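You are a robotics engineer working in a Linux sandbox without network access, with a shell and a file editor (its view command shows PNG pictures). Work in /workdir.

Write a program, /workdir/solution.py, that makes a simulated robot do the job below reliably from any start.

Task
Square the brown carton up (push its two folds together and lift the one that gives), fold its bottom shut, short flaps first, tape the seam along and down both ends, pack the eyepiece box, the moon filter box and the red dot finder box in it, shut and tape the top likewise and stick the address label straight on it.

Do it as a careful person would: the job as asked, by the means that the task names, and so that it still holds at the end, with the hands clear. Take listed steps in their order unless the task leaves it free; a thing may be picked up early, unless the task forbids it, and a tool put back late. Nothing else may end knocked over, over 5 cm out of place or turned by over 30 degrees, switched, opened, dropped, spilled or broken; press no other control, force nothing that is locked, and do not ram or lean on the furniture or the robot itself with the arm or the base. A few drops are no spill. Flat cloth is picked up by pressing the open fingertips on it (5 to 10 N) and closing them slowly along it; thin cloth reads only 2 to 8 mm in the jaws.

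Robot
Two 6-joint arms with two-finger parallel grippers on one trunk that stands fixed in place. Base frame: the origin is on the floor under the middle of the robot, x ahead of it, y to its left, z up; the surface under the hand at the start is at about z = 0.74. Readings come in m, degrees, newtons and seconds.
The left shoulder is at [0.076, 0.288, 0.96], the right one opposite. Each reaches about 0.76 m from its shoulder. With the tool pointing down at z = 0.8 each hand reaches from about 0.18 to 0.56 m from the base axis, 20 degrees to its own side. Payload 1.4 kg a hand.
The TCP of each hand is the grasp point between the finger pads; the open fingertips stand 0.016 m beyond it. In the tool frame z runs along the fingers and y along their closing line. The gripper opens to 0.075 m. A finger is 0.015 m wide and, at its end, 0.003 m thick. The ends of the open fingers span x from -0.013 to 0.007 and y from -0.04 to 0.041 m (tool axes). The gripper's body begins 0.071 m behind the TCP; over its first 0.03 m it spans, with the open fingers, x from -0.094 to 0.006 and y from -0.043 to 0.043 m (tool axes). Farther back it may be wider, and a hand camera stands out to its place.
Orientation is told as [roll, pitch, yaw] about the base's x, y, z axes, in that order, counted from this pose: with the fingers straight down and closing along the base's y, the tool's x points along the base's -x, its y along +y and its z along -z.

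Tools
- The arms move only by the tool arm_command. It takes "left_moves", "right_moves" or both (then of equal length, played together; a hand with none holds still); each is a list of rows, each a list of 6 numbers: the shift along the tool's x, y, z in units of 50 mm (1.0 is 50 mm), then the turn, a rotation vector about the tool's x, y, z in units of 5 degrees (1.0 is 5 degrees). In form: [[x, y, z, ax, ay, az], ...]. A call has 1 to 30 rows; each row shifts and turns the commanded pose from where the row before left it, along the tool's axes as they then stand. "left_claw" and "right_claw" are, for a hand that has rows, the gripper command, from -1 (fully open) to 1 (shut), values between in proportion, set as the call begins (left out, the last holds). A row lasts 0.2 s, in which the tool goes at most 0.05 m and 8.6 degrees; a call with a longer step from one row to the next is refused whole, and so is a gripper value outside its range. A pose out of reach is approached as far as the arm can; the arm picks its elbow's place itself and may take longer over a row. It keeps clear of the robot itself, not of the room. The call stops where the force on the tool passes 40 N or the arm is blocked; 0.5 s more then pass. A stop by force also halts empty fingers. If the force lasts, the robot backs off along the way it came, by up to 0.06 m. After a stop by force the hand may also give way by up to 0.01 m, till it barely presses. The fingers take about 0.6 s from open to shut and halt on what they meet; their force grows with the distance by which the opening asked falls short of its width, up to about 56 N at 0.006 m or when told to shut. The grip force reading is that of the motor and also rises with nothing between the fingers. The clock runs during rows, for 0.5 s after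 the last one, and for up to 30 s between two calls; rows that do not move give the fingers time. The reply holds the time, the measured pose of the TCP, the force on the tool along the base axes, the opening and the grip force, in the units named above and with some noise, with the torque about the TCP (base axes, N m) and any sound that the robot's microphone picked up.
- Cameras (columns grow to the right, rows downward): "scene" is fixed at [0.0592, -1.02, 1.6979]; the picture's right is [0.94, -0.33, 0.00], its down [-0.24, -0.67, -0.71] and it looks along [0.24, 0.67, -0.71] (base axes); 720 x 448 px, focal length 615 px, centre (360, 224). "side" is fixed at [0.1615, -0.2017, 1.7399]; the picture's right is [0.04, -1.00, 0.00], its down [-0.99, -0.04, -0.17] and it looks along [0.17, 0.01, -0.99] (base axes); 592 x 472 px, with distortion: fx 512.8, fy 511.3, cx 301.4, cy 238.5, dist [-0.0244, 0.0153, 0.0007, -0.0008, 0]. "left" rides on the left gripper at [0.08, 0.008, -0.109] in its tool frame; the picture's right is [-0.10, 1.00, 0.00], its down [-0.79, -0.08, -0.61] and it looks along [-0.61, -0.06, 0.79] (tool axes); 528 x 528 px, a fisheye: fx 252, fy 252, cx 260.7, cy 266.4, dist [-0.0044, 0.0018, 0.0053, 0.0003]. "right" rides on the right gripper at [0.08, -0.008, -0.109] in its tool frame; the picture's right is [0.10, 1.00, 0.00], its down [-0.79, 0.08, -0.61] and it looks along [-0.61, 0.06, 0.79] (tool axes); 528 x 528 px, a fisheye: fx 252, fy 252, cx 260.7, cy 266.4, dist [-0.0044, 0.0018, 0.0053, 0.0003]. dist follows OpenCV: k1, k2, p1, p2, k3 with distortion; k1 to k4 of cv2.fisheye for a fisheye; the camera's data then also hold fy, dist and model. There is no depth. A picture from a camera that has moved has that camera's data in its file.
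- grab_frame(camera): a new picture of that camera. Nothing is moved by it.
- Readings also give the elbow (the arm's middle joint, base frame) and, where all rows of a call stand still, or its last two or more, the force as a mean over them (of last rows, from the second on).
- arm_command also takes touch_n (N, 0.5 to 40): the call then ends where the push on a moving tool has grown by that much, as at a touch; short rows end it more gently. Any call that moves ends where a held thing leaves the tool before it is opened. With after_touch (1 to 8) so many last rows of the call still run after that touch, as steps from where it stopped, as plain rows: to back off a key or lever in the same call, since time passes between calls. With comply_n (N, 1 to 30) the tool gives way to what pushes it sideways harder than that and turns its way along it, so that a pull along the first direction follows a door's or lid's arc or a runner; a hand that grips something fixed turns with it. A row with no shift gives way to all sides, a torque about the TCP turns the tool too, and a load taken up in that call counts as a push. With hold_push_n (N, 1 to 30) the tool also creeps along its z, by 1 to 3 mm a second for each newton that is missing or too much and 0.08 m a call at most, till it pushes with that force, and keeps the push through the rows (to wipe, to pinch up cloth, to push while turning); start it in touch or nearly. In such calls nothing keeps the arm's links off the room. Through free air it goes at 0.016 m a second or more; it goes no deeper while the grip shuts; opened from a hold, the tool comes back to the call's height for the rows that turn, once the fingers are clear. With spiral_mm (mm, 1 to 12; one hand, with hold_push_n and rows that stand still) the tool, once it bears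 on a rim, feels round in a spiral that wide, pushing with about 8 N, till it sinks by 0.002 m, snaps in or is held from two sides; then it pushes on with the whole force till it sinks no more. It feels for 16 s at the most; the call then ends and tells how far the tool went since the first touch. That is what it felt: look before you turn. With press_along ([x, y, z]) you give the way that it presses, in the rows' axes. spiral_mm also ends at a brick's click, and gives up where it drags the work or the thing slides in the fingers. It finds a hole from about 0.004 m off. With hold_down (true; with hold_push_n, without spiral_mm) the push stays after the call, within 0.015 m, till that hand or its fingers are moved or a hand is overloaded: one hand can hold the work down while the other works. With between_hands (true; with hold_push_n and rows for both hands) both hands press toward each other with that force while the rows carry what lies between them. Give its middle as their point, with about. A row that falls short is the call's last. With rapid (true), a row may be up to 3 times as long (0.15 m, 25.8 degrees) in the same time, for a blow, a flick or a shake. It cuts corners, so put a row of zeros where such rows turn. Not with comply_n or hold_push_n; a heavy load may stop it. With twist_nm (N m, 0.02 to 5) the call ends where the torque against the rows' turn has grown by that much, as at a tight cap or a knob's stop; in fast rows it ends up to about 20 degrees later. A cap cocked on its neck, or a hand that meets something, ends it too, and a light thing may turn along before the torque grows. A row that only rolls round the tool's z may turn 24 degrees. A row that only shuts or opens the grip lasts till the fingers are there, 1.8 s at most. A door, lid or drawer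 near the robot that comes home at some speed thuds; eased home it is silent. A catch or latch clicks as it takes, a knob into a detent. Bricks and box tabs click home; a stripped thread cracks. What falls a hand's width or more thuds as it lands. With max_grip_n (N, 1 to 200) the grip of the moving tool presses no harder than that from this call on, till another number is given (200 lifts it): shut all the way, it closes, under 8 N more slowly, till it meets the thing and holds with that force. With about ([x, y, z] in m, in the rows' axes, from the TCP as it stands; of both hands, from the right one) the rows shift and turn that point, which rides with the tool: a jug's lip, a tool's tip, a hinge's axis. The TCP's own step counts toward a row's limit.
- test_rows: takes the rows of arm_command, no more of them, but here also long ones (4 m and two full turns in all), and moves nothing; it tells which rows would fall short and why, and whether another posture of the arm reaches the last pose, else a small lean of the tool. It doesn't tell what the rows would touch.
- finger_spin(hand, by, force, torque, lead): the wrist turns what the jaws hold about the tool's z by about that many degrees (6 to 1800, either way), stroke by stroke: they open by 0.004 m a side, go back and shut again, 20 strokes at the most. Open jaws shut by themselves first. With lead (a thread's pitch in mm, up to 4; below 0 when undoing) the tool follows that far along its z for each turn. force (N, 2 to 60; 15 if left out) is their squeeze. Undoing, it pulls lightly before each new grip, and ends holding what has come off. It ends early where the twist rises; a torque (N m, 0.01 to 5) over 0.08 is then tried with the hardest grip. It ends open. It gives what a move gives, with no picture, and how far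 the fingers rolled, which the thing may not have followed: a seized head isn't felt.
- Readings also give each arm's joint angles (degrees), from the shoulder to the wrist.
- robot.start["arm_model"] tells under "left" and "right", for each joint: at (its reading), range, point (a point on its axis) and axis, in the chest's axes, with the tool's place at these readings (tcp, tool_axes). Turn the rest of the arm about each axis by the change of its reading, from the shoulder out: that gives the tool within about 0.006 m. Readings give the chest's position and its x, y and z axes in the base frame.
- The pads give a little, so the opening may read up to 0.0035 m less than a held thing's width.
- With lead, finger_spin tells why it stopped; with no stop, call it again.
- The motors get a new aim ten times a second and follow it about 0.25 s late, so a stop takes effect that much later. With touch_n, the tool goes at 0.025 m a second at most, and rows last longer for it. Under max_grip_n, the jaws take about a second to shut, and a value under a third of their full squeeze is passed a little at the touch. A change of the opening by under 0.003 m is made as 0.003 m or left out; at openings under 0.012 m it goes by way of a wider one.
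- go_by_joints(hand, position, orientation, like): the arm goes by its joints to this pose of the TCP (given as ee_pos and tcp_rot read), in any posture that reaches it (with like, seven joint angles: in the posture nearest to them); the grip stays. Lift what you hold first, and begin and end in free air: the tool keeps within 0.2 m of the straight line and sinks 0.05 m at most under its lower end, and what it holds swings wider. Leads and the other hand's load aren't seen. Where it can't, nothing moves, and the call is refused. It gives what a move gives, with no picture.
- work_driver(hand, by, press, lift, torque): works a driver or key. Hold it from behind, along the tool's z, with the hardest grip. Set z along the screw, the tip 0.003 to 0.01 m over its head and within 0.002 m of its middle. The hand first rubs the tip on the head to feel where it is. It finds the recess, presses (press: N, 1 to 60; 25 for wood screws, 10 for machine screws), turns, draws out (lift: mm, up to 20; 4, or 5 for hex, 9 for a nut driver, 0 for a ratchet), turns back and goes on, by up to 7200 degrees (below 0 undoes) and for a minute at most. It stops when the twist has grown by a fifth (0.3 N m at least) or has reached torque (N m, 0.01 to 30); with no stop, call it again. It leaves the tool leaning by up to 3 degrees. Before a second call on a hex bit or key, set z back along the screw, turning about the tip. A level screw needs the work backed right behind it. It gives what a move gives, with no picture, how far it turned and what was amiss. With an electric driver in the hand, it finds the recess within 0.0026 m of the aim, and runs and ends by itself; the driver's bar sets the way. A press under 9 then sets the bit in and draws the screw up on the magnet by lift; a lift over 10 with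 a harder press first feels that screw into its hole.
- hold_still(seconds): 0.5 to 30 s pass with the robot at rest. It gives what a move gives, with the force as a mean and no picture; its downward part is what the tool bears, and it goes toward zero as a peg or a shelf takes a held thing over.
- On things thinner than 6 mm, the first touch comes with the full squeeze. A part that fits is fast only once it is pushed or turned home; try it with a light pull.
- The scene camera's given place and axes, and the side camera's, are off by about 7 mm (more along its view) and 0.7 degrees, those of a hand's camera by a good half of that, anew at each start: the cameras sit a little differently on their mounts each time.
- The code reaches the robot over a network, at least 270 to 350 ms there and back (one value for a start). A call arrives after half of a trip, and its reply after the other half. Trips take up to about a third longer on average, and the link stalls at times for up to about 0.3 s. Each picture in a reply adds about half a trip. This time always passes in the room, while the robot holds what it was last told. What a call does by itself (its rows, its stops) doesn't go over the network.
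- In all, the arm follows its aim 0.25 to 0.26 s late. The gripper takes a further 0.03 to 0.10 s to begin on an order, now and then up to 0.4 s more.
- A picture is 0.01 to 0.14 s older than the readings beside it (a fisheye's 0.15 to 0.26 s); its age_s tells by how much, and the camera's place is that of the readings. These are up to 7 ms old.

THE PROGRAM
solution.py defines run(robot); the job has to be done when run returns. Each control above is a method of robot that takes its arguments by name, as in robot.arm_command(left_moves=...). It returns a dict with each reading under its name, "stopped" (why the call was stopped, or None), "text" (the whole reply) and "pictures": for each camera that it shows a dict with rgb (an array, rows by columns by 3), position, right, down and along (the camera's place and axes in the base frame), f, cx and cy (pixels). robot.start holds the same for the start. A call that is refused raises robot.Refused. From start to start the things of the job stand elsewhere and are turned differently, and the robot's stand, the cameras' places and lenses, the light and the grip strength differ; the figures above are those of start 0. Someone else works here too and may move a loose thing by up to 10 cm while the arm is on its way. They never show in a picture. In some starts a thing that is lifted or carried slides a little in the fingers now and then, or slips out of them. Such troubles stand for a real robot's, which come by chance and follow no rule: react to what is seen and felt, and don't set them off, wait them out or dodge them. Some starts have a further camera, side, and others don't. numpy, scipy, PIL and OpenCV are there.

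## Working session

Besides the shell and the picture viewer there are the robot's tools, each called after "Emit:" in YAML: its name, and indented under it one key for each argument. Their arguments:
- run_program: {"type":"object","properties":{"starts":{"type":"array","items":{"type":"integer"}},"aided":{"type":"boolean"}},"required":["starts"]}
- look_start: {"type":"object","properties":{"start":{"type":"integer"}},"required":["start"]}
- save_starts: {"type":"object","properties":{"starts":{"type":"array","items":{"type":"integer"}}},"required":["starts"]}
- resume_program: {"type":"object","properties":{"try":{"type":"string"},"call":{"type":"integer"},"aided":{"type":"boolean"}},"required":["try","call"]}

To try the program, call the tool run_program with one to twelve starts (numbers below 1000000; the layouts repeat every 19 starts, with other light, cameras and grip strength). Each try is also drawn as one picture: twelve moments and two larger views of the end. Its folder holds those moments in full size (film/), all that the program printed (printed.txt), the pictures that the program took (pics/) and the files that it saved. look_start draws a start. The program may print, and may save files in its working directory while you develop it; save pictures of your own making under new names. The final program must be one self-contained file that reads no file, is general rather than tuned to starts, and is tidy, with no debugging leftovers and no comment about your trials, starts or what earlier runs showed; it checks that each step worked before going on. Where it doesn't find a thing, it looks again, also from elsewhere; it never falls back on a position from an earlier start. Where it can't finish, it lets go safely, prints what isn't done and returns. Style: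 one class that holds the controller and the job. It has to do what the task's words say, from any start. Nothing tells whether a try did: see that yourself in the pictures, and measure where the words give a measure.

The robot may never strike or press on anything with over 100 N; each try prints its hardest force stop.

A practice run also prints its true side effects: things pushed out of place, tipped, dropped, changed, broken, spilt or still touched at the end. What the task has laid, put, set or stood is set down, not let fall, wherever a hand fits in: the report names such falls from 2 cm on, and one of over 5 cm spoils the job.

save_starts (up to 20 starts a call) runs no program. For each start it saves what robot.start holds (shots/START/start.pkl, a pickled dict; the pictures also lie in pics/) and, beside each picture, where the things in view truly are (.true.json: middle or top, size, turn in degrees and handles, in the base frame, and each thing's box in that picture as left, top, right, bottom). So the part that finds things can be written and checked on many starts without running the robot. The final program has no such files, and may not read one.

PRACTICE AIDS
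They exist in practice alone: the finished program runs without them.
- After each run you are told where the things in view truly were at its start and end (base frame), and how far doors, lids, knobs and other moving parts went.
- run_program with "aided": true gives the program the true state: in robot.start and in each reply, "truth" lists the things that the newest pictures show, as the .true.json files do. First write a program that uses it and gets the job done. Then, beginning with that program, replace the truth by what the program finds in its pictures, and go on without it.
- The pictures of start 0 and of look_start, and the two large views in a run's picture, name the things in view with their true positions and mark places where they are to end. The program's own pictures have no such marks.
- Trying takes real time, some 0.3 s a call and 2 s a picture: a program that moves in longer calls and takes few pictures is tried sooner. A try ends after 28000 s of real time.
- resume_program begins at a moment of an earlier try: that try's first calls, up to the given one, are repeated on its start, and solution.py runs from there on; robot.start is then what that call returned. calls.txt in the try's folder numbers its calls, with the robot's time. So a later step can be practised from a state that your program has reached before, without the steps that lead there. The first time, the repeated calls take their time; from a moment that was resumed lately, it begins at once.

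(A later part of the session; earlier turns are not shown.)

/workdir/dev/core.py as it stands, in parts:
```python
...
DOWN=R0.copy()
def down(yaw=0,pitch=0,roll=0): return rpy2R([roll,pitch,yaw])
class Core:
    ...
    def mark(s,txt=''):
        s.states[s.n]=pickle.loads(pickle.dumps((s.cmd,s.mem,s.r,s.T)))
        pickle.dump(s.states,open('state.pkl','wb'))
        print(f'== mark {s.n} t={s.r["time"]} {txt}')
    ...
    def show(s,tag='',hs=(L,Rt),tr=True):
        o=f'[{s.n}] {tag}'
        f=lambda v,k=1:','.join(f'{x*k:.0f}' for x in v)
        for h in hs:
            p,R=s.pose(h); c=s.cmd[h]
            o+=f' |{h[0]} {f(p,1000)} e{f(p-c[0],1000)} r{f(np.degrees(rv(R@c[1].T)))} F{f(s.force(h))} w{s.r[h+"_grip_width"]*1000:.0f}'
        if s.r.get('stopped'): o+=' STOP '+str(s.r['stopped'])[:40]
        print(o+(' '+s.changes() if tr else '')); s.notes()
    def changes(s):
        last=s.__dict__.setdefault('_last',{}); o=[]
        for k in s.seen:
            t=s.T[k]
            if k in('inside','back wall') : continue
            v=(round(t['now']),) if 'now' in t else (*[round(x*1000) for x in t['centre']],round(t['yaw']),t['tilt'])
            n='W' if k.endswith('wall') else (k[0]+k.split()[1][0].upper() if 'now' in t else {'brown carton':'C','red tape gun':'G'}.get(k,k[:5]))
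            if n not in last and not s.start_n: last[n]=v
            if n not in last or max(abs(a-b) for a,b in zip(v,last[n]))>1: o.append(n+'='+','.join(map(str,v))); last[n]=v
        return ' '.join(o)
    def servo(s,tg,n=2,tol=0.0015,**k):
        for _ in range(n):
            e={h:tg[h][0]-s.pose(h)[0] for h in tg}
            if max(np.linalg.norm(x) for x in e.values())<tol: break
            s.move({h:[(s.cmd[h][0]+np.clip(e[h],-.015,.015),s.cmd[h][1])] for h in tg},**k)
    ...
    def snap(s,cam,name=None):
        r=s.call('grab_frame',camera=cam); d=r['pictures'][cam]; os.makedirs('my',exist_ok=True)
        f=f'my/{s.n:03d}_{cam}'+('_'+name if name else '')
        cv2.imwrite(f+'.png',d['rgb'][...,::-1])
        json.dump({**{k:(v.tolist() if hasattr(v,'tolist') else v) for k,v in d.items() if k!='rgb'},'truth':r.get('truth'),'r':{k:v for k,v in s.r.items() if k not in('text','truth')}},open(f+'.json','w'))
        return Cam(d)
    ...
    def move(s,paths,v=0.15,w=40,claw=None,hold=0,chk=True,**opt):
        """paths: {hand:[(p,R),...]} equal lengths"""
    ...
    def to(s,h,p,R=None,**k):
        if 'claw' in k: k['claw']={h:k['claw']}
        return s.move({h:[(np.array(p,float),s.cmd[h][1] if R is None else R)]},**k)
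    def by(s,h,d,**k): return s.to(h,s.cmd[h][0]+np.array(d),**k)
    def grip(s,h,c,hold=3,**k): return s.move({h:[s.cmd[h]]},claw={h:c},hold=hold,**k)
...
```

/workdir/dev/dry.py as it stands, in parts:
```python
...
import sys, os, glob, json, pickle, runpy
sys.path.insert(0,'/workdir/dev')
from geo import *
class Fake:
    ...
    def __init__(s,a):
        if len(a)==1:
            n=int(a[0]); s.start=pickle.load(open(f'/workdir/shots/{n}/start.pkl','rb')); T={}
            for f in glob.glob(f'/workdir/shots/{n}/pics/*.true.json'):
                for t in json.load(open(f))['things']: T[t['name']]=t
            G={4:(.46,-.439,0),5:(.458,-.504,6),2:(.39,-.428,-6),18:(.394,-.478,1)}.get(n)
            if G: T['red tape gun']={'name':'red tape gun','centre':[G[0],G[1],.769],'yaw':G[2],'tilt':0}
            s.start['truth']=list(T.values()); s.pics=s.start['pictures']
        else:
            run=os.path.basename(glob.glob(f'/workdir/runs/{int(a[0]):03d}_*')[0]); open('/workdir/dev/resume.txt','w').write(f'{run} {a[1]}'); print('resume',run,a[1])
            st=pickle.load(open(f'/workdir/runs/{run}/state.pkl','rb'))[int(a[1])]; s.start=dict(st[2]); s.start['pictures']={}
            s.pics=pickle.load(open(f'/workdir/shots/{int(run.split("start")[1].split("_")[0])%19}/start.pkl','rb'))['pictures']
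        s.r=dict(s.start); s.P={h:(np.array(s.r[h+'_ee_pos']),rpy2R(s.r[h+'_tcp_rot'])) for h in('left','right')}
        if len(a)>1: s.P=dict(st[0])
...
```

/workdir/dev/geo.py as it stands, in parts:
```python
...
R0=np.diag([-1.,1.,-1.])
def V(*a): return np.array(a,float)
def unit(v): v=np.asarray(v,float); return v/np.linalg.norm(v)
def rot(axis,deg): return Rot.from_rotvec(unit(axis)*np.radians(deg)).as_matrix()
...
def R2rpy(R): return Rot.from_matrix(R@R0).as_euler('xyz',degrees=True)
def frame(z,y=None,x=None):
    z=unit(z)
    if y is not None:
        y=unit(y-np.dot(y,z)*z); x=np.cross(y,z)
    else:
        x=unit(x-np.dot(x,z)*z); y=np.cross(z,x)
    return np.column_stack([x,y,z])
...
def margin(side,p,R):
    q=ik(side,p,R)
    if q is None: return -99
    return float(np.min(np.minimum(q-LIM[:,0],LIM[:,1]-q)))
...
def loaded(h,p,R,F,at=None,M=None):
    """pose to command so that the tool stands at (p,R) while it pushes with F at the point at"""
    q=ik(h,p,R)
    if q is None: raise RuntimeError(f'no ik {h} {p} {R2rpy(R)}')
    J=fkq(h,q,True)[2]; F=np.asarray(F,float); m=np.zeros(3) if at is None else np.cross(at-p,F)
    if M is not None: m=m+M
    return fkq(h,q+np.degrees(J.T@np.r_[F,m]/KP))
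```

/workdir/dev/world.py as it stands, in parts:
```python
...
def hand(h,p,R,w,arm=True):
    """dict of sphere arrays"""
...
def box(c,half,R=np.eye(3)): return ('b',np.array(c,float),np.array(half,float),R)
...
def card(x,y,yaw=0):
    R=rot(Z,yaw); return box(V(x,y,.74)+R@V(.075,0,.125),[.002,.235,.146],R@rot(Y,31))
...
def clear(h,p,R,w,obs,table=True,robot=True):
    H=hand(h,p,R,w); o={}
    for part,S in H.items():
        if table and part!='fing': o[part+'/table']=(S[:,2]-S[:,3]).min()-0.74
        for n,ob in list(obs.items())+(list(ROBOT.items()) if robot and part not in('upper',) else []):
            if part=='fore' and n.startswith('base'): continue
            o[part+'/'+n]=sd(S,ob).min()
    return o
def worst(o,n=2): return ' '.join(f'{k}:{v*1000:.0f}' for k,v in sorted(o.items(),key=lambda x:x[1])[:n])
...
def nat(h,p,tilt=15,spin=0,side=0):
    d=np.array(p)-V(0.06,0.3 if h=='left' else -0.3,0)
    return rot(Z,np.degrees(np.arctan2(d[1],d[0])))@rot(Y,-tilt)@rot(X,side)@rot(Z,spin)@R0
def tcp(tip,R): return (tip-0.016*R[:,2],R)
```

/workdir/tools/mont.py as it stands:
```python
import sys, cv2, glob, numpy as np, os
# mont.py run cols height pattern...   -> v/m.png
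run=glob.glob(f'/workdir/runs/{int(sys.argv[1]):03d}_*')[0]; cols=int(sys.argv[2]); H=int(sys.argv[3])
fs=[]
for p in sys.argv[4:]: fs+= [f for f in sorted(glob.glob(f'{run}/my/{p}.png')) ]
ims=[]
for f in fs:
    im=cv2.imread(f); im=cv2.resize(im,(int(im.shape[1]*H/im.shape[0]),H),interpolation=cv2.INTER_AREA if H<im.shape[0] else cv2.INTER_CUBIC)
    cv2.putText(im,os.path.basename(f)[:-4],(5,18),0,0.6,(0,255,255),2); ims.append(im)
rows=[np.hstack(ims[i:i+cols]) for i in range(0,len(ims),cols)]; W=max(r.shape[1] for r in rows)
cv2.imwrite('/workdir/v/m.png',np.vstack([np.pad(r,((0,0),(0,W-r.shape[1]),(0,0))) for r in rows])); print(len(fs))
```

```bash
cd /workdir; cat > solution.py <<'EOF'
import sys; sys.path.insert(0,'/workdir/dev')
from core import *
def run(robot):
    s=Core(robot); s.changes()
    g=V(.46,-.439,.769)
    s.to(Rt,V(.42,-.36,.97),claw=-1)
    s.to(Rt,V(.60,-.50,.85),rot(Z,-20)@rot(Y,-50)@rot(Z,-60)@DOWN,hold=1); s.snap(Rt)
    s.to(Rt,V(.61,-.47,.81),rot(Z,-20)@rot(Y,-40)@rot(Z,-90)@DOWN,hold=1); s.snap(Rt)
    s.to(Rt,V(.55,-.47,.87),rot(Z,-20)@rot(Y,-30)@rot(Z,-60)@DOWN)
    p=g+V(-.065,-.018,0)
    s.to(Rt,p+0.08*Z,DOWN); s.snap(Rt); print(s.T['red tape gun']); s.mark()
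    s.to(Rt,p+0.02*Z,claw=-0.4); s.servo({Rt:(p-0.008*Z,DOWN)},n=2,v=0.05); s.show('at',(Rt,)); s.grip(Rt,1,hold=4); s.show('grip',(Rt,)); s.snap(Rt)
    s.by(Rt,0.12*Z,v=0.08,hold=3); s.show('lift',(Rt,)); print(s.r['right_moment'],s.T['red tape gun']); s.snap(Rt); s.snap('scene'); s.mark()
EOF
python dev/dry.py 17 71
```

```text
resume 017_start4 71
dry ok, t= 164.8
   !! 74 right fing/roller:3 fing/nose:8
   !! 80 right fing/handle:-11 fing/roll:0
   !! 81 right fing/handle:-11 fing/roll:-6
   !! 82 right fing/handle:-11 fing/roll:-6
   !! 84 right fing/handle:-11 fing/roll:2
```

```bash
cd /workdir; sed -i 's/V(.61,-.47,.81)/V(.62,-.47,.835)/; s/V(-.065,-.018,0)/V(-.074,-.018,0)/' solution.py; python dev/dry.py 17 71
```

```text
resume 017_start4 71
dry ok, t= 164.8
   !! 80 right fing/handle:-11 fing/roll:5
   !! 81 right fing/handle:-11 fing/roll:-4
   !! 82 right fing/handle:-11 fing/roll:-4
   !! 84 right fing/handle:-11 fing/roll:7
```

Emit:
resume_program:
  try: "017_start4"
  call: 71
  aided: true

```text
start 4: the program crashed; ended at 161 s after 11 calls; force stops 0; side effects: none; picture: runs/018_start4/film.png
truly, at the start (base frame, m): brown carton middle [0.44, -0.12, 0.742], turned -90.0 degrees; eyepiece box middle [0.439, 0.325, 0.771], turned -99.0 degrees; brown carton inside top [0.395, -0.12, 0.818], turned -90.0 degrees; moon filter box middle [0.428, 0.256, 0.761], turned -99.0 degrees; red dot finder box middle [0.417, 0.187, 0.769], turned -99.0 degrees; address label middle [0.564, 0.16, 0.815], turned -90.0 degrees; brown carton left bottom flap middle [0.355, -0.09, 0.748], turned to 0.0 degrees (shut 90.0, open 0.0); brown carton front bottom flap middle [0.351, -0.12, 0.742], turned to 0.0 degrees (shut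 90.0, open 0.0); goods board middle [0.428, 0.256, 0.744], turned -99.0 degrees; brown carton left wall middle [0.44, -0.09, 0.748], turned to 2.0 degrees (shut 90.0, open 0.0); brown carton back bottom flap middle [0.351, -0.27, 0.751], turned to 0.0 degrees (shut 90.0, open 0.0); brown carton right bottom flap middle [0.355, -0.3, 0.744], turned to -0.0 degrees (shut 90.0, open 0.0); brown carton back wall middle [0.44, -0.27, 0.751], turned to 178.0 degrees (shut 90.0, open 0.0); brown carton left top flap middle [0.525, -0.09, 0.748], turned to 0.0 degrees (shut 90.0, open 0.0); brown carton front top flap middle [0.529, -0.12, 0.742], turned to 0.0 degrees (shut 90.0, open 0.0); brown carton right wall middle [0.44, -0.3, 0.744], turned to 2.0 degrees (shut 90.0, open 0.0)
truly, at the end (base frame, m): brown carton middle [0.396, -0.127, 0.742], turned -90.0 degrees; eyepiece box middle [0.439, 0.325, 0.771], turned -99.0 degrees; moon filter box middle [0.428, 0.256, 0.761], turned -99.0 degrees; red dot finder box middle [0.417, 0.187, 0.769], turned -99.0 degrees; address label middle [0.564, 0.16, 0.815], turned -90.0 degrees; red tape gun middle [0.454, -0.438, 0.769], turned 0.0 degrees; goods board middle [0.428, 0.256, 0.744], turned -99.0 degrees; brown carton left wall middle [0.396, -0.03, 0.818], turned to 81.9 degrees (shut 90.0, open 0.0); brown carton left bottom flap middle [0.311, -0.031, 0.818], turned to 0.0 degrees (shut 90.0, open 0.0); brown carton left top flap middle [0.481, -0.03, 0.818], turned to 1.3 degrees (shut 90.0, open 0.0); brown carton right wall middle [0.397, -0.244, 0.818], turned to 81.9 degrees (shut 90.0, open 0.0); brown carton right bottom flap middle [0.312, -0.245, 0.817], turned to -0.0 degrees (shut 90.0, open 0.0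); label feeder middle [0.59, 0.16, 0.777], turned -90.0 degrees; brown carton right top flap middle [0.482, -0.243, 0.817], turned to -0.0 degrees (shut 90.0, open 0.0); yellow lead middle [0.613, -0.598, 0.743]; brown carton back wall middle [0.397, -0.148, 0.894], turned to 98.1 degrees (shut 90.0, open 0.0)
truly, parts that move: brown carton left bottom flap turns from 90 (shut) to 0 (open) degrees: 0 at the start, 0 to 0 on the way, 0 at the end; brown carton front bottom flap turns from 90 (shut) to 0 (open) degrees: 0 at the start, 0 to 0.7 on the way, 0.7 at the end; brown carton left wall turns from 90 (shut) to 0 (open) degrees: 2 at the start, 2 to 135 on the way, 81.9 at the end; brown carton back bottom flap turns from 90 (shut) to 0 (open) degrees: 0 at the start, 0 to 0 on the way, 0 at the end; brown carton right bottom flap turns from 90 (shut) to 0 (open) degrees: -0 at the start, -0 to -0 on the way, -0 at the end; brown carton back wall turns from 90 (shut) to 0 (open) degrees: 178 at the start, 45 to 178 on the way, 98.1 at the end; brown carton left top flap turns from 90 (shut) to 0 (open) degrees: 0 at the start, 0 to 1.3 on the way, 1.3 at the end; brown carton front top flap turns from 90 (shut) to 0 (open) degrees: 0 at the start, 0 to 0.2 on the way, 0.2 at the end
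   !! 74 right fing/nose:4 fing/roller:5
{'name': 'red tape gun', 'centre': [0.454, -0.438, 0.769], 'size': [0.307, 0.125, 0.058], 'yaw': 0.0, 'tilt': 0, 'foot_top_z': [0.74, 0.798], 'handles': [[0.36, -0.455, 0.769]]}
== mark 79 t=156.9 
   !! 80 right fing/roll:2 fing/handle:15
   !! 81 right fing/roll:-6 fing/handle:15
Traceback (most recent call last):
  File "solution.py", line 12, in run
    s.to(Rt,p+0.02*Z,claw=-0.4); s.servo({Rt:(p-0.008*Z,DOWN)},n=2,v=0.05); s.show('at',(Rt,)); s.grip(Rt,1,hold=4); s.show('grip',(Rt,)); s.snap(Rt)
                                                                            ~~~~~~^^^^^^^^^^^^
  File "/workdir/dev/core.py", line 42, in show
    print(o+(' '+s.changes() if tr else '')); s.notes()
                 ~~~~~~~~~^^
  File "/workdir/dev/core.py", line 48, in changes
    v=(round(t['now']),) if 'now' in t else (*[round(x*1000) for x in t['centre']],round(t['yaw']),t['tilt'])
                                                                                         ~^^^^^^^
KeyError: 'yaw'
```

```bash
cd /workdir; sed -i "s/round(t\['yaw'\]),t\['tilt'\])/round(t.get('yaw',0)),t.get('tilt',0))/; s/if k in('inside','back wall') : continue/if k in('inside','back wall') or 'centre' not in t: continue/" dev/core.py; python tools/mont.py 18 3 640 '*'
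```

```text
3
```

View /workdir/v/m.png

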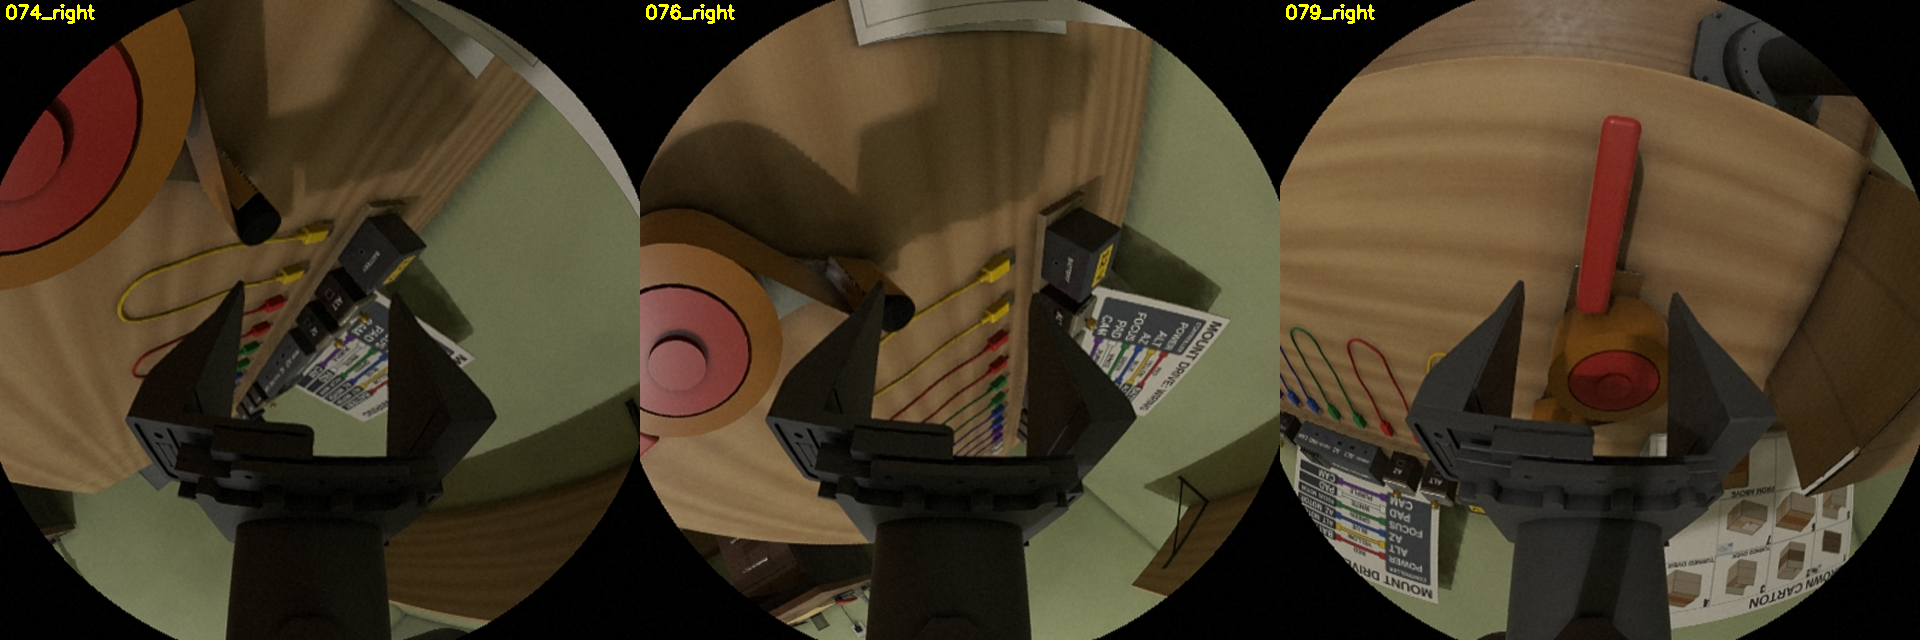

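```bash
cd /workdir; python -c "
import cv2,numpy as np
a=cv2.imread('runs/018_start4/my/074_right.png')[60:230,120:260]; b=cv2.imread('runs/018_start4/my/076_right.png')[140:310,60:250]; c=cv2.imread('runs/012_start4/my/008_scene.png'); print(c.shape); c=c[330:470,230:440]
f=lambda im:cv2.resize((255*(im/255.)**0.55).astype(np.uint8),None,fx=560/im.shape[0],fy=560/im.shape[0],interpolation=cv2.INTER_CUBIC)
cv2.imwrite('v/m.png',np.hstack([f(a),f(b),f(c)]))"
```

```text
(448, 720, 3)
```

View /workdir/v/m.png

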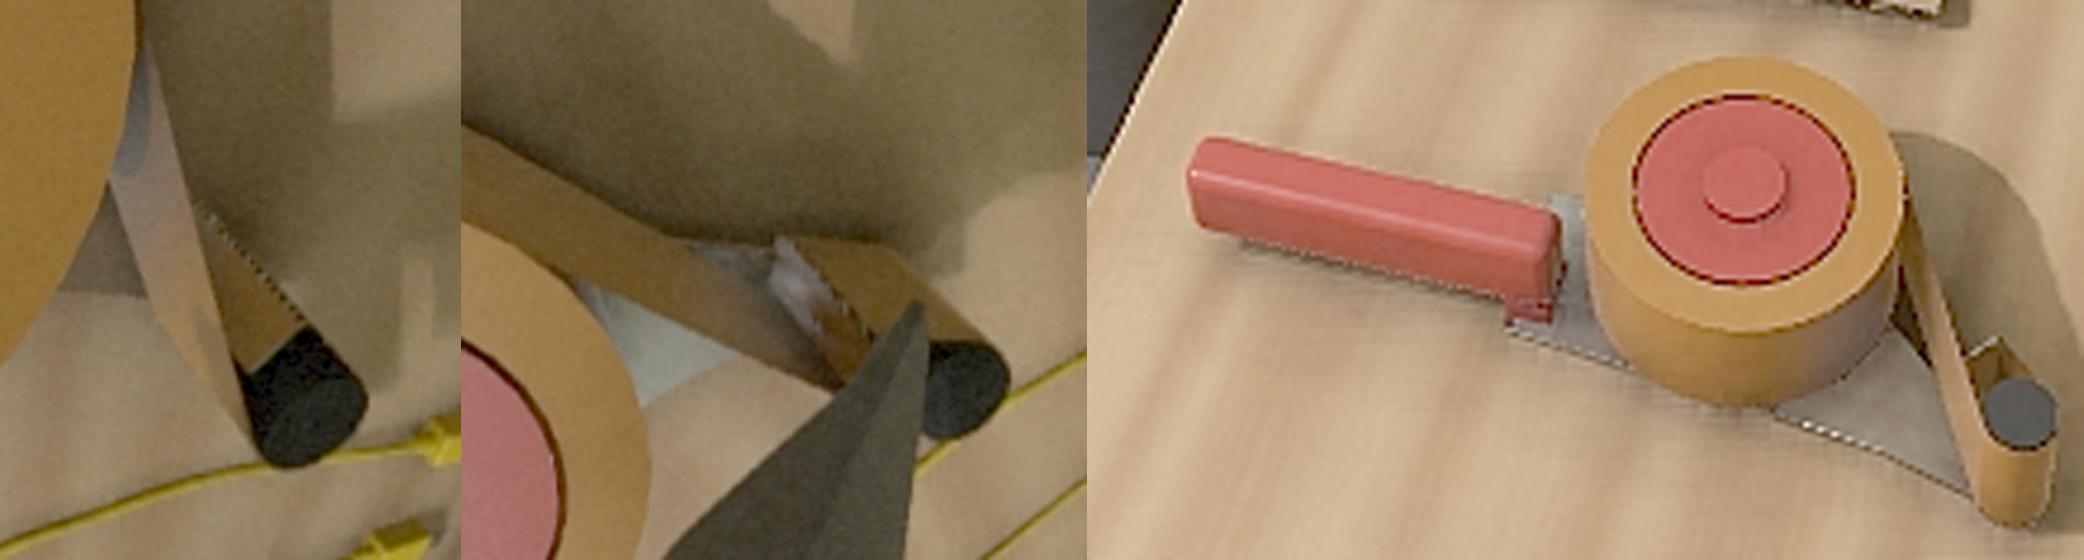

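```bash
cd /workdir; cat > dev/tapesearch.py <<'EOF'
import sys; sys.path.insert(0,'/workdir/dev')
from world import *
import itertools
ROLLER=V(.1415,-.05,0)
def gunR(m,tau):
    c,s=np.cos(np.radians(tau)),np.sin(np.radians(tau)); gx=-Z*c-m*s; gy=-m*c+Z*s; return np.column_stack([gx,gy,np.cross(gx,gy)])
def grasp(beta,rev,gx=-.07): return V(gx,-.018,0),rot(Y,-beta)@(rot(Z,180)@R0 if rev else R0)
def toolpose(p,G,g): return p+G@(g[0]-ROLLER),G@g[1]
def path(c,top,m,t0=-15,t1=50):
    c=V(*c,top); e=.117
    return [(c-m*e-.04*Z,t0),(c-m*e+.012*Z,t0),(c+.012*Z,(t0+t1)/2),(c+m*e+.012*Z,t1),(c+m*e-.05*Z,t1),(c+m*(e+.01)-.05*Z,t1-25)]
if __name__=='__main__':
  for rev in (0,1):
    for beta in (-30,0,20,40,60):
        g=grasp(beta,rev); out={}
        for top in (.84,.915):
            res=[]
            for x,y,psi in itertools.product(np.arange(.28,.49,.04),np.arange(-.28,.09,.04),range(0,360,15)):
                m=rot(Z,psi)@X; mg=99; P=[toolpose(p,gunR(m,t),g) for p,t in path((x,y),top,m)]
                for q in P:
                    mg=min(mg,margin('right',*q))
                    if mg<3: break
                if mg<3: continue
                cl=min(min(clear('right',*q,.022,{'card':card(.58,-.15)}).values()) for q in P)
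                if cl>.015: res.append((round(mg),round(x,2),round(y,2),psi,round(cl*1000)))
            res.sort(reverse=True); best={}
            for r in res: best.setdefault(r[3],r)
            print(rev,beta,top,len(res),[f'{r[3]}:{r[0]}@{r[1]},{r[2]}' for r in list(best.values())[:7]])
EOF
time python dev/tapesearch.py
```

```text
0 -30 0.84 0 []
0 -30 0.915 0 []
0 0 0.84 0 []
0 0 0.915 0 []
0 20 0.84 0 []
0 20 0.915 0 []
0 40 0.84 0 []
0 40 0.915 0 []
0 60 0.84 0 []
0 60 0.915 0 []
1 -30 0.84 0 []
1 -30 0.915 0 []
1 0 0.84 133 ['120:35@0.48,0.08', '135:34@0.48,0.08', '105:29@0.48,-0.12', '90:27@0.48,-0.2', '150:21@0.48,0.08', '75:21@0.48,-0.28', '165:10@0.44,0.08']
1 0 0.915 198 ['135:47@0.48,0.08', '120:43@0.48,0.0', '105:39@0.48,-0.16', '150:37@0.48,0.08', '90:37@0.48,-0.28', '75:27@0.48,-0.28', '165:25@0.44,0.04']
1 20 0.84 110 ['135:41@0.48,-0.04', '120:35@0.48,-0.2', '105:32@0.48,-0.28', '150:31@0.44,-0.04', '90:24@0.48,-0.28', '75:17@0.48,-0.28']
1 20 0.915 84 ['135:41@0.48,-0.04', '120:35@0.48,-0.2', '105:32@0.48,-0.28', '90:24@0.48,-0.28', '75:16@0.48,-0.28']
1 40 0.84 38 ['120:28@0.48,-0.16', '135:28@0.44,0.0', '105:27@0.48,-0.28', '90:11@0.48,-0.28']
1 40 0.915 9 ['120:14@0.44,-0.12', '105:14@0.44,-0.24']
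1 60 0.84 0 []
1 60 0.915 0 []
real	0m14.825s
user	0m14.678s
sys	0m0.097s
```

```bash
cd /workdir
cat >> dev/world.py <<'EOF'
def carton(c,E,fl=None):
    """boxes of the squared carton; E columns: ex (length), ew (front->back), eh (bottom->top); fl: angles of (bottom short, bottom long, top short, top long)"""
    fl=fl or (0,0,0,0); o={'walls':box(c,[.1085,.0785,.05],E)}
    for e,(sh,lg) in ((-1,fl[:2]),(1,fl[2:])):
        for sg in(-1,1):
            for n,ax,dist,half,piv,a in(('S',X,.105,.071,.047,sh),('L',Y,.075,.101,.051,lg)):
                a=a[(sg+1)//2] if isinstance(a,(tuple,list)) else a; a=np.radians(a)
                u=e*Z*np.cos(a)-sg*ax*np.sin(a); nn=sg*ax*np.cos(a)+e*Z*np.sin(a)
                o[f'{"bt"[(e+1)//2]}{n}{sg:+d}']=box(c+E@(sg*dist*ax+e*piv*Z+.0375*u+.0017*nn),[half,.0375,.0017],E@np.column_stack([np.cross(u,nn),u,nn]))
    return o
def generic(xe):
    return {'gun':box([xe+.22,-.47,.77],[.17,.09,.03]),'goods':box([xe+.16,.2,.767],[.12,.2,.027]),'feeder':box([xe+.33,.2,.778],[.08,.15,.038]),'card':card(xe+.385,-.15)}
def support(R,w,n):
    """fingertip point (relative to TCP) that leads along n; mean of the two fingers if they tie"""
    P=np.array([[x,y,.016] for x in(-.013,.007) for y in(-w/2-.003,w/2+.003)])@R.T; d=P@n; k=np.exp((d-d.max())/.0007); return k@P/k.sum()
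EOF
cat > dev/flipsearch.py <<'EOF'
import sys; sys.path.insert(0,'/workdir/dev')
from world import *
import itertools
E0=np.column_stack([-Y,Z,X])*[1,1,1]; 
def hp(h,c,incl,ph,rev,w=.05):
    s=1 if h=='left' else -1; n=-s*Y; d=rot(Y,ph)@(-Z)
    z=n*np.cos(np.radians(incl))+d*np.sin(np.radians(incl)); x=-d if not rev else d
    R=frame(z,x=x); return c-n*.1085-support(R,w,n),R
for xe,cx,cy in((.17,.36,-.17),(.17,.43,-.17),(.27,.44,-.15)):
  for name,z0,z1,k in(('f1',.818,.866,0),('f2',.866,.818,1),('f3',.818,.795,2)):
    for h in('left','right'):
        res=[]
        for incl,ph,rev,sg in itertools.product((15,25,35,45),range(-150,61,15),(0,1),(1,-1)):
            if name=='f1' and sg<0: continue
            mg=99;cl=9;ww=''
            for t,z in((0,z0),(0,.91),(45,.91),(90,.91),(90,z1)):
                c=V(cx,cy,z); p,R=hp(h,c,incl,ph+t*sg,rev); mg=min(mg,margin(h,p,R))
                if mg<3: break
                o=clear(h,p,R,.05,generic(xe)); H=hand(h,p,R,.05); s=1 if h=='left' else -1
                S=np.vstack([v for k_,v in H.items() if k_!='fing']); o['wall']=(s*(S[:,1]-cy)-S[:,3]).min()-.1085
                if min(o.values())<cl: cl=min(o.values()); ww=worst(o,1)
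            if mg>=3: res.append((round(min(mg,cl*1000)),incl,ph,rev,sg,round(mg),ww))
        res.sort(reverse=True); print(xe,cx,name,h,res[:3])
EOF
time python dev/flipsearch.py
```

```text
0.17 0.36 f1 left [(6, 35, -45, 1, 1, 22, 'cam/goods:6'), (3, 35, -30, 1, 1, 15, 'cam/goods:3'), (2, 45, -45, 1, 1, 11, 'wall:2')]
0.17 0.36 f1 right [(-28, 45, -75, 0, 1, 5, 'body/gun:-28')]
0.17 0.36 f2 left [(6, 35, 45, 1, -1, 22, 'cam/goods:6'), (3, 35, 60, 1, -1, 15, 'cam/goods:3'), (2, 45, 45, 1, -1, 11, 'wall:2')]
0.17 0.36 f2 right [(-15, 45, -75, 0, 1, 5, 'wall:-15'), (-28, 45, 15, 0, -1, 5, 'body/gun:-28')]
0.17 0.36 f3 left [(-2, 45, -60, 1, 1, 17, 'cam/goods:-2'), (-4, 45, 45, 1, -1, 11, 'fing/goods:-4'), (-8, 45, -45, 1, 1, 11, 'cam/goods:-8')]
0.17 0.36 f3 right [(-28, 45, -75, 0, 1, 5, 'body/gun:-28'), (-37, 45, 15, 0, -1, 5, 'body/gun:-37')]
0.17 0.43 f1 left [(2, 45, -60, 1, 1, 6, 'wall:2'), (-9, 45, -75, 1, 1, 3, 'fing/goods:-9'), (-13, 35, -60, 1, 1, 17, 'cam/feeder:-13')]
0.17 0.43 f1 right []
0.17 0.43 f2 left [(2, 45, 30, 1, -1, 6, 'wall:2'), (2, 45, -75, 1, 1, 12, 'wall:2'), (-1, 45, -60, 1, 1, 6, 'cam/feeder:-1')]
0.17 0.43 f2 right []
0.17 0.43 f3 left [(-13, 45, 30, 1, -1, 6, 'cam/feeder:-13'), (-20, 45, -75, 1, 1, 3, 'cam/feeder:-20'), (-24, 45, -60, 1, 1, 6, 'cam/feeder:-24')]
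0.17 0.43 f3 right []
0.27 0.44 f1 left [(-5, 35, -60, 1, 1, 17, 'fing/goods:-5'), (-9, 25, -60, 1, 1, 12, 'fing/goods:-9'), (-14, 25, -45, 1, 1, 16, 'cam/goods:-14')]
0.27 0.44 f1 right []
0.27 0.44 f2 left [(2, 45, -75, 1, 1, 10, 'wall:2'), (-3, 35, -75, 1, 1, 7, 'cam/goods:-3'), (-5, 35, 30, 1, -1, 17, 'fing/goods:-5')]
0.27 0.44 f2 right []
0.27 0.44 f3 left [(-27, 35, 30, 1, -1, 13, 'fing/goods:-27'), (-28, 35, -60, 1, 1, 17, 'cam/goods:-28'), (-31, 15, -60, 1, 1, 7, 'cam/goods:-31')]
0.27 0.44 f3 right []
real	0m6.067s
user	0m6.015s
sys	0m0.100s
```

```bash
cd /workdir; cat > solution.py <<'EOF'
import sys; sys.path.insert(0,'/workdir/dev')
from core import *
def run(robot):
    s=Core(robot); s.changes()
    t=s.T['brown carton']; c=V(*t['centre'][:2],0.825)+V(-0.035,-0.011,0)
    n={L:-Y,Rt:Y}
    def ori(h,ph): return rot(Y,ph)@rot(X,-35 if h==L else 35)@rot(Z,-20 if h==L else 20)@DOWN
    def P(h,c,ph,gap=0,F=0):
        R=ori(h,ph); at=c-n[h]*(0.1085+gap); return loaded(h,at-support(R,0,n[h]),R,F*n[h]+(0.5*Z if F else 0),at)
    def both(seq,**k): s.move({h:[P(h,*a) for a in seq] for h in n},**k)
    s.move({h:[P(h,c+0.12*Z,-20,0.04)] for h in n})
    both([(c+0.006*Z,-20,0.03)]); both([(c+0.006*Z,-20,0)],v=0.06); both([(c+0.006*Z,-20,0,4)],v=0.05,chk=False); s.show('squeeze'); s.mark()
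    for z in (0.03,0.06,0.11):
        both([(c+z*Z,-20,0,4)],v=0.08,chk=False,hold=1); s.show(f'z{z}')
    s.snap('scene')
    both([(c+0.11*Z,10,0,4)],v=0.08,chk=False,hold=1); s.show('rot')
    both([(c+0.11*Z,10,0,2)],v=0.08,chk=False,hold=1); s.show('F2')
    s.snap('scene'); s.mark()
EOF
python dev/dry.py 17 71
```

```text
resume 017_start4 71
dry ok, t= 158.7
```

Emit:
resume_program:
  try: "017_start4"
  call: 71
  aided: true

```text
start 4: the program ran to its end; ended at 159 s after 11 calls; force stops 0; side effects: parcel left bottom is still touched; parcel right bottom is still touched; picture: runs/019_start4/film.png
truly, at the start (base frame, m): brown carton middle [0.44, -0.12, 0.742], turned -90.0 degrees; eyepiece box middle [0.439, 0.325, 0.771], turned -99.0 degrees; brown carton inside top [0.395, -0.12, 0.818], turned -90.0 degrees; moon filter box middle [0.428, 0.256, 0.761], turned -99.0 degrees; red dot finder box middle [0.417, 0.187, 0.769], turned -99.0 degrees; address label middle [0.564, 0.16, 0.815], turned -90.0 degrees; brown carton left bottom flap middle [0.355, -0.09, 0.748], turned to 0.0 degrees (shut 90.0, open 0.0); brown carton front bottom flap middle [0.351, -0.12, 0.742], turned to 0.0 degrees (shut 90.0, open 0.0); goods board middle [0.428, 0.256, 0.744], turned -99.0 degrees; brown carton left wall middle [0.44, -0.09, 0.748], turned to 2.0 degrees (shut 90.0, open 0.0); brown carton back bottom flap middle [0.351, -0.27, 0.751], turned to 0.0 degrees (shut 90.0, open 0.0); brown carton right bottom flap middle [0.355, -0.3, 0.744], turned to -0.0 degrees (shut 90.0, open 0.0); brown carton back wall middle [0.44, -0.27, 0.751], turned to 178.0 degrees (shut 90.0, open 0.0); brown carton left top flap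 middle [0.525, -0.09, 0.748], turned to 0.0 degrees (shut 90.0, open 0.0); brown carton front top flap middle [0.529, -0.12, 0.742], turned to 0.0 degrees (shut 90.0, open 0.0); brown carton right wall middle [0.44, -0.3, 0.744], turned to 2.0 degrees (shut 90.0, open 0.0)
truly, at the end (base frame, m): brown carton middle [0.284, -0.134, 0.864], turned -85.0 degrees; eyepiece box middle [0.439, 0.325, 0.771], turned -99.0 degrees; brown carton inside top [0.349, -0.129, 0.924], turned -85.0 degrees; moon filter box middle [0.428, 0.256, 0.761], turned -99.0 degrees; red dot finder box middle [0.417, 0.187, 0.769], turned -99.0 degrees; address label middle [0.564, 0.16, 0.815], turned -90.0 degrees; brown carton right bottom flap middle [0.35, -0.243, 0.963], turned to 0.8 degrees (shut 90.0, open 0.0); brown carton left bottom flap middle [0.332, -0.031, 0.963], turned to 0.0 degrees (shut 90.0, open 0.0); brown carton left wall middle [0.35, -0.029, 0.88], turned to 83.8 degrees (shut 90.0, open 0.0); brown carton right wall middle [0.368, -0.242, 0.88], turned to 83.8 degrees (shut 90.0, open 0.0); brown carton back bottom flap middle [0.415, -0.139, 0.983], turned to 0.0 degrees (shut 90.0, open 0.0); brown carton front bottom flap middle [0.265, -0.136, 0.951], turned to 0.7 degrees (shut 90.0, open 0.0); brown carton left top flap middle [0.369, -0.029, 0.797], turned to 1.3 degrees (shut 90.0, open 0.0); brown carton right top flap middle [0.386, -0.241, 0.797], turned to -0.0 degrees (shut 90.0, open 0.0); brown carton back wall middle [0.434, -0.137, 0.897], turned to 96.2 degrees (shut 90.0, open 0.0); brown carton back top flap middle [0.453, -0.136, 0.81], turned to 0.0 degrees (shut 90.0, open 0.0)
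truly, parts that move: brown carton left bottom flap turns from 90 (shut) to 0 (open) degrees: 0 at the start, 0 to 0 on the way, 0 at the end; brown carton front bottom flap turns from 90 (shut) to 0 (open) degrees: 0 at the start, 0 to 0.7 on the way, 0.7 at the end; brown carton left wall turns from 90 (shut) to 0 (open) degrees: 2 at the start, 2 to 86.6 on the way, 83.8 at the end; brown carton back bottom flap turns from 90 (shut) to 0 (open) degrees: 0 at the start, 0 to 0 on the way, 0 at the end; brown carton right bottom flap turns from 90 (shut) to 0 (open) degrees: -0 at the start, -0 to 0.8 on the way, 0.8 at the end; brown carton back wall turns from 90 (shut) to 0 (open) degrees: 178 at the start, 93.4 to 178 on the way, 96.2 at the end; brown carton left top flap turns from 90 (shut) to 0 (open) degrees: 0 at the start, 0 to 1.3 on the way, 1.3 at the end; brown carton front top flap turns from 90 (shut) to 0 (open) degrees: 0 at the start, 0 to 0.2 on the way, 0.2 at the end
[75] squeeze |l 348,-21,842 e-3,14,-10 r3,1,1 F0,3,1 w0 |r 346,-256,836 e2,-9,-5 r-2,0,-1 F1,-3,-1 w0 C=396,-131,742,-90,0 W=87 fT=0
== mark 75 t=150.8 
[76] z0.03 |l 345,-20,856 e-5,15,-20 r4,2,1 F-0,2,-1 w0 |r 341,-255,856 e-3,-8,-10 r-2,1,-1 F-1,-2,-2 w0 C=384,-131,756,-90,5 W=85
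[77] z0.06 |l 345,-20,886 e-4,15,-19 r4,2,1 F-0,3,-1 w0 |r 342,-255,887 e-2,-8,-8 r-2,1,-1 F-0,-2,-2 w0 C=366,-131,781,-90,17
[78] z0.11 |l 346,-19,932 e-2,14,-22 r4,2,1 F1,2,-2 w0 |r 345,-255,936 e1,-8,-10 r-2,1,-1 F0,-3,-1 w0 C=322,-131,834,-89,45
[80] rot |l 348,-19,948 e-4,11,-7 r3,0,0 F-1,3,-1 w0 |r 351,-256,949 e1,-10,-4 r-2,-2,0 F-2,-2,-0 w0 G=460,-439,769,0,0
[81] F2 |l 349,-18,948 e-3,5,-3 r2,-0,-0 F-1,1,-1 w0 |r 351,-258,948 e1,-4,-1 r-0,-1,-0 F-1,-1,-0 w0 
== mark 82 t=158.8
```

```bash
cd /workdir
cat > dev/pick.py <<'EOF'
"""search a hand orientation for a list of tip points"""
from world import *
import itertools
def best(h,tips,obs,w=0,tilts=range(0,61,10),spins=range(-105,106,15),sides=range(-45,46,15),fing=(),n=3,mgk=1.0):
    res=[]
    for t,sp,sd_ in itertools.product(tilts,spins,sides):
        R=nat(h,tips[0],t,sp,sd_); mg=min(margin(h,*tcp(p,R)) for p in tips)
        if mg<4: continue
        o={}
        for p in tips:
            for k,v in clear(h,*tcp(p,R),w,obs).items():
                if k.startswith('fing/') and k[5:] in fing: continue
                o[k]=min(o.get(k,9),v)
        res.append((round(min(mg*mgk,min(o.values())*1000)),t,sp,sd_,round(mg),worst(o,1),R2rpy(R).round().tolist()))
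    res.sort(reverse=True); return res[:n]
EOF
cat > /tmp/q.py <<'EOF'
import sys; sys.path.insert(0,'/workdir/dev')
from pick import *
E=np.column_stack([-Y,X,-Z]); print(np.linalg.det(E))
for c in(V(.42,-.16,.866),V(.36,-.17,.866)):
  o=carton(c,E); ob={k:v for k,v in o.items() if k[:2]=='bL'}; ob.update(generic(.2))
  for h,s in(('left',1),('right',-1)):
    hinge=c+V(0,s*.105,.047); ob['w']=box(c+V(0,s*.107,0),[.078,.002,.05])
    tips=[hinge+.055*(Z*np.cos(a)-s*Y*np.sin(a)) for a in np.radians([-15,45,90,135])]
    for r in best(h,tips,ob): print(h,r)
EOF
python /tmp/q.py
```

```text
-1.0
left (8, 20, -45, -15, 8, 'fing/w:11', [4.0, -24.0, -92.0])
left (6, 30, 0, 0, 33, 'fing/w:6', [-0.0, -30.0, -43.0])
left (4, 30, 15, 0, 34, 'fing/w:4', [-8.0, -29.0, -26.0])
right (15, 10, 75, 15, 20, 'body/bL-1:15', [-6.0, -17.0, 81.0])
right (14, 10, 75, 0, 21, 'body/bL-1:14', [-10.0, -3.0, 79.0])
right (14, 10, 75, -15, 19, 'body/bL-1:14', [-14.0, 12.0, 76.0])
left (14, 20, -15, 0, 16, 'body/bL-1:14', [5.0, -19.0, -65.0])
left (9, 20, -30, 0, 18, 'body/bL-1:9', [10.0, -17.0, -81.0])
left (9, 20, -30, -15, 19, 'fing/w:9', [-2.0, -25.0, -82.0])
right (15, 10, 75, 15, 21, 'body/bL-1:15', [-6.0, -17.0, 79.0])
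right (15, 10, 75, 0, 22, 'body/bL-1:15', [-10.0, -3.0, 77.0])
right (15, 10, 75, -15, 21, 'body/bL-1:15', [-14.0, 12.0, 74.0])
```

```bash
cd /workdir; cat >> dev/core.py <<'EOF'
    def upright(s):
        """centre (x,y) and yaw of the long axis from the truth of the two short walls"""
        a,b=(np.array(s.T[k]['centre']) for k in('left wall','right wall')); u=a-b; u[2]=0; u=unit(u)
        if u[1]<0: u=-u
        return (a+b)/2,u
EOF
cat > solution.py <<'EOF'
import sys; sys.path.insert(0,'/workdir/dev')
from core import *
def run(robot):
    s=Core(robot); s.changes()
    c=V(0.348,-0.138,0.94)
    n={L:-Y,Rt:Y}
    def ori(h,ph): return rot(Y,ph)@rot(X,-35 if h==L else 35)@rot(Z,-20 if h==L else 20)@DOWN
    def P(h,c,ph,gap=0,F=0):
        R=ori(h,ph); at=c-n[h]*(0.1085+gap); return loaded(h,at-support(R,0,n[h]),R,F*n[h]+(0.5*Z if F else 0),at)
    def both(seq,**k): s.move({h:[P(h,*a) for a in seq] for h in n},**k)
    both([(c+0.01*Z,0,0,3),(V(.385,-.16,.95),-5,0,3)],v=0.08,chk=False); s.show('carry')
    both([(V(.385,-.16,.93),-5,0,3),(V(.39,-.16,.907),-5,0,3)],v=0.04,chk=False); s.show('down')
    both([(V(.39,-.16,.912),-5,0.03,0)],v=0.06,chk=False); s.show('free'); s.mark()
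    c,u=s.upright(); print(c,u)
    if c[2]<0.85: c=V(.4,-.16,.866)
    Ry=rot(Z,np.degrees(np.arctan2(u[1],u[0]))-90)
    R={L:Ry@down(-75,-22),Rt:Ry@down(78,-12)}; sg={L:1,Rt:-1}
    def F(h,a,r=0.055):
        a=np.radians(a); return tcp(c+sg[h]*.105*u+.05*Z+r*(Z*np.cos(a)-sg[h]*u*np.sin(a))+.006*(sg[h]*u*np.cos(a)+Z*np.sin(a)),R[h])
    s.move({h:[F(h,-45,.07)] for h in n}); s.move({h:[F(h,-20)] for h in n}); s.show('pre')
    for a in (15,45,70,90): s.move({h:[F(h,a)] for h in n},v=0.08); s.show(f'a{a}')
    s.snap('scene')
    s.move({h:[F(h,60,.06),F(h,30,.06),F(h,10,.06)] for h in n},v=0.08); s.show('back'); s.mark(); s.snap('scene')
EOF
python dev/dry.py 19 82
```

```text
resume 019_start4 82
dry ok, t= 175.3
   !! 88 arms -1
   !! 89 arms -18
   !! 90 arms -22
   !! 92 arms -5
```

```bash
cd /workdir; sed -i 's/down(-75,-22)/down(-75,-35)/; s/down(78,-12)/down(70,-35)/' solution.py; python dev/dry.py 19 82
```

```text
resume 019_start4 82
dry ok, t= 174.9
```

Emit:
resume_program:
  try: "019_start4"
  call: 82
  aided: true

```text
start 4: the program ran to its end; ended at 176 s after 12 calls; force stops 0; side effects: parcel back bottom is still touched; parcel left bottom is still touched; picture: runs/020_start4/film.png
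truly, at the start (base frame, m): brown carton middle [0.44, -0.12, 0.742], turned -90.0 degrees; eyepiece box middle [0.439, 0.325, 0.771], turned -99.0 degrees; brown carton inside top [0.395, -0.12, 0.818], turned -90.0 degrees; moon filter box middle [0.428, 0.256, 0.761], turned -99.0 degrees; red dot finder box middle [0.417, 0.187, 0.769], turned -99.0 degrees; address label middle [0.564, 0.16, 0.815], turned -90.0 degrees; brown carton left bottom flap middle [0.355, -0.09, 0.748], turned to 0.0 degrees (shut 90.0, open 0.0); brown carton front bottom flap middle [0.351, -0.12, 0.742], turned to 0.0 degrees (shut 90.0, open 0.0); goods board middle [0.428, 0.256, 0.744], turned -99.0 degrees; brown carton left wall middle [0.44, -0.09, 0.748], turned to 2.0 degrees (shut 90.0, open 0.0); brown carton back bottom flap middle [0.351, -0.27, 0.751], turned to 0.0 degrees (shut 90.0, open 0.0); brown carton right bottom flap middle [0.355, -0.3, 0.744], turned to -0.0 degrees (shut 90.0, open 0.0); brown carton back wall middle [0.44, -0.27, 0.751], turned to 178.0 degrees (shut 90.0, open 0.0); brown carton left top flap middle [0.525, -0.09, 0.748], turned to 0.0 degrees (shut 90.0, open 0.0); brown carton front top flap middle [0.529, -0.12, 0.742], turned to 0.0 degrees (shut 90.0, open 0.0); brown carton right wall middle [0.44, -0.3, 0.744], turned to 2.0 degrees (shut 90.0, open 0.0)
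truly, at the end (base frame, m): brown carton middle [0.335, -0.161, 0.872], turned -33.0 degrees; eyepiece box middle [0.439, 0.325, 0.771], turned -99.0 degrees; brown carton inside top [0.378, -0.101, 0.922], turned -33.0 degrees; moon filter box middle [0.428, 0.256, 0.761], turned -99.0 degrees; red dot finder box middle [0.417, 0.187, 0.769], turned -99.0 degrees; address label middle [0.564, 0.16, 0.815], turned -90.0 degrees; brown carton left bottom flap middle [0.322, -0.089, 0.965], turned to 1.5 degrees (shut 90.0, open 0.0); brown carton right bottom flap middle [0.497, -0.206, 0.951], turned to 1.4 degrees (shut 90.0, open 0.0); brown carton back bottom flap middle [0.483, -0.126, 0.963], turned to -0.7 degrees (shut 90.0, open 0.0); brown carton left wall middle [0.32, -0.08, 0.88], turned to 48.7 degrees (shut 90.0, open 0.0); brown carton front bottom flap middle [0.336, -0.17, 0.961], turned to -1.4 degrees (shut 90.0, open 0.0); brown carton back wall middle [0.482, -0.118, 0.875], turned to 131.3 degrees (shut 90.0, open 0.0); brown carton right wall middle [0.497, -0.199, 0.867], turned to 48.7 degrees (shut 90.0, open 0.0); brown carton left top flap middle [0.32, -0.073, 0.796], turned to 0.9 degrees (shut 90.0, open 0.0); brown carton back top flap middle [0.481, -0.109, 0.786], turned to -0.6 degrees (shut 90.0, open 0.0); brown carton front top flap middle [0.334, -0.153, 0.784], turned to -0.2 degrees (shut 90.0, open 0.0)
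truly, parts that move: brown carton left bottom flap turns from 90 (shut) to 0 (open) degrees: 0 at the start, 0 to 7.7 on the way, 1.5 at the end; brown carton front bottom flap turns from 90 (shut) to 0 (open) degrees: 0 at the start, -4.8 to 0.7 on the way, -1.4 at the end; brown carton left wall turns from 90 (shut) to 0 (open) degrees: 2 at the start, 2 to 86.6 on the way, 48.7 at the end; brown carton back bottom flap turns from 90 (shut) to 0 (open) degrees: 0 at the start, -3.7 to 1.3 on the way, -0.7 at the end; brown carton right bottom flap turns from 90 (shut) to 0 (open) degrees: -0 at the start, -0 to 7.1 on the way, 1.4 at the end; brown carton back wall turns from 90 (shut) to 0 (open) degrees: 178 at the start, 93.4 to 178 on the way, 131.3 at the end; brown carton left top flap turns from 90 (shut) to 0 (open) degrees: 0 at the start, 0 to 1.3 on the way, 0.9 at the end; brown carton front top flap turns from 90 (shut) to 0 (open) degrees: 0 at the start, -0.7 to 0.2 on the way, -0.2 at the end
[83] carry |l 368,-40,964 e-5,10,-4 r1,1,1 F-1,4,-0 w0 |r 369,-276,960 e-2,-4,-3 r-2,1,-0 F-2,-1,-2 w0 C=314,-152,860,-86,70 rB=3
[84] down |l 379,-43,937 e0,7,12 r1,-0,1 F-2,5,3 w0 |r 382,-279,933 e6,-7,13 r-1,-2,-1 F2,-4,6 w0 C=314,-155,859,-86,78
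[85] free |l 377,-11,913 e-1,-4,-7 r-0,0,0 F1,-2,1 w0 |r 376,-310,920 e-2,4,0 r0,-0,-0 F-2,1,0 w0 C=339,-164,866,-81,90 W=82 rB=1 G=460,-439,769,0,0
== mark 85 t=164.8 
[ 0.415 -0.162  0.866] [-0.164  0.987  0.   ]
[87] pre |l 389,-26,980 e-2,-1,1 r-1,-0,-0 F-3,2,-1 w0 |r 435,-299,974 e0,-1,-5 r0,1,0 F2,-0,1 w0 
[88] a15 |l 395,-50,982 e-1,8,-2 r1,0,0 F-2,3,0 w0 |r 432,-274,978 e2,-8,-6 r-1,1,-0 F1,-3,1 w0 C=343,-163,866,-76,90 lB=6 rB=6 W=79
[89] a45 |l 399,-75,975 e-1,9,3 r1,-0,0 F-3,5,1 w0 |r 427,-248,971 e2,-9,-2 r-1,-0,-1 F1,-3,1 w0 C=355,-155,866,-51,90 lB=8 fB=-4 W=46 bB=-3
[90] a70 |l 403,-90,962 e1,9,8 r0,-0,0 F-3,5,2 w0 |r 435,-235,962 e12,-10,8 r-1,-3,-1 F4,-4,3 w0 C=359,-144,866,-46,90 W=30
[91] a90 |l 407,-99,948 e4,5,13 r-0,-1,0 F1,2,2 w0 |r 438,-228,948 e16,-8,13 r-0,-4,-1 F2,-4,5 w0 C=353,-135,866,-42,90 rB=4 lB=6 W=20
[93] back |l 393,-56,980 e-2,-2,-9 r1,1,0 F2,-1,2 w0 |r 428,-269,988 e-2,0,-1 r-1,0,-0 F-2,1,-1 w0 C=335,-161,872,-33,86 lB=2 rB=1 bB=-1 W=49 fB=-1 fT=0
== mark 93 t=175.8
```

```bash
cd /workdir; ls runs/020_start4/film; python -c "
import cv2,numpy as np,glob
fs=sorted(glob.glob('runs/020_start4/film/*'))[-2:]+sorted(glob.glob('runs/020_start4/my/*.png'))
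ims=[cv2.imread(f) for f in fs]; print([i.shape for i in ims])
ims=[cv2.resize(i,(720,448))[60:400,200:520] for i in ims]
cv2.imwrite('v/m.png',cv2.resize(np.hstack(ims),None,fx=1.5,fy=1.5))"
```

```text
00_142s.png
01_149s.png
02_149s.png
03_158s.png
04_159s.png
05_159s.png
06_168s.png
07_168s.png
08_174s.png
09_176s.png
10_176s.png
11_176s.png
[(400, 640, 3), (400, 640, 3), (448, 720, 3), (448, 720, 3)]
```

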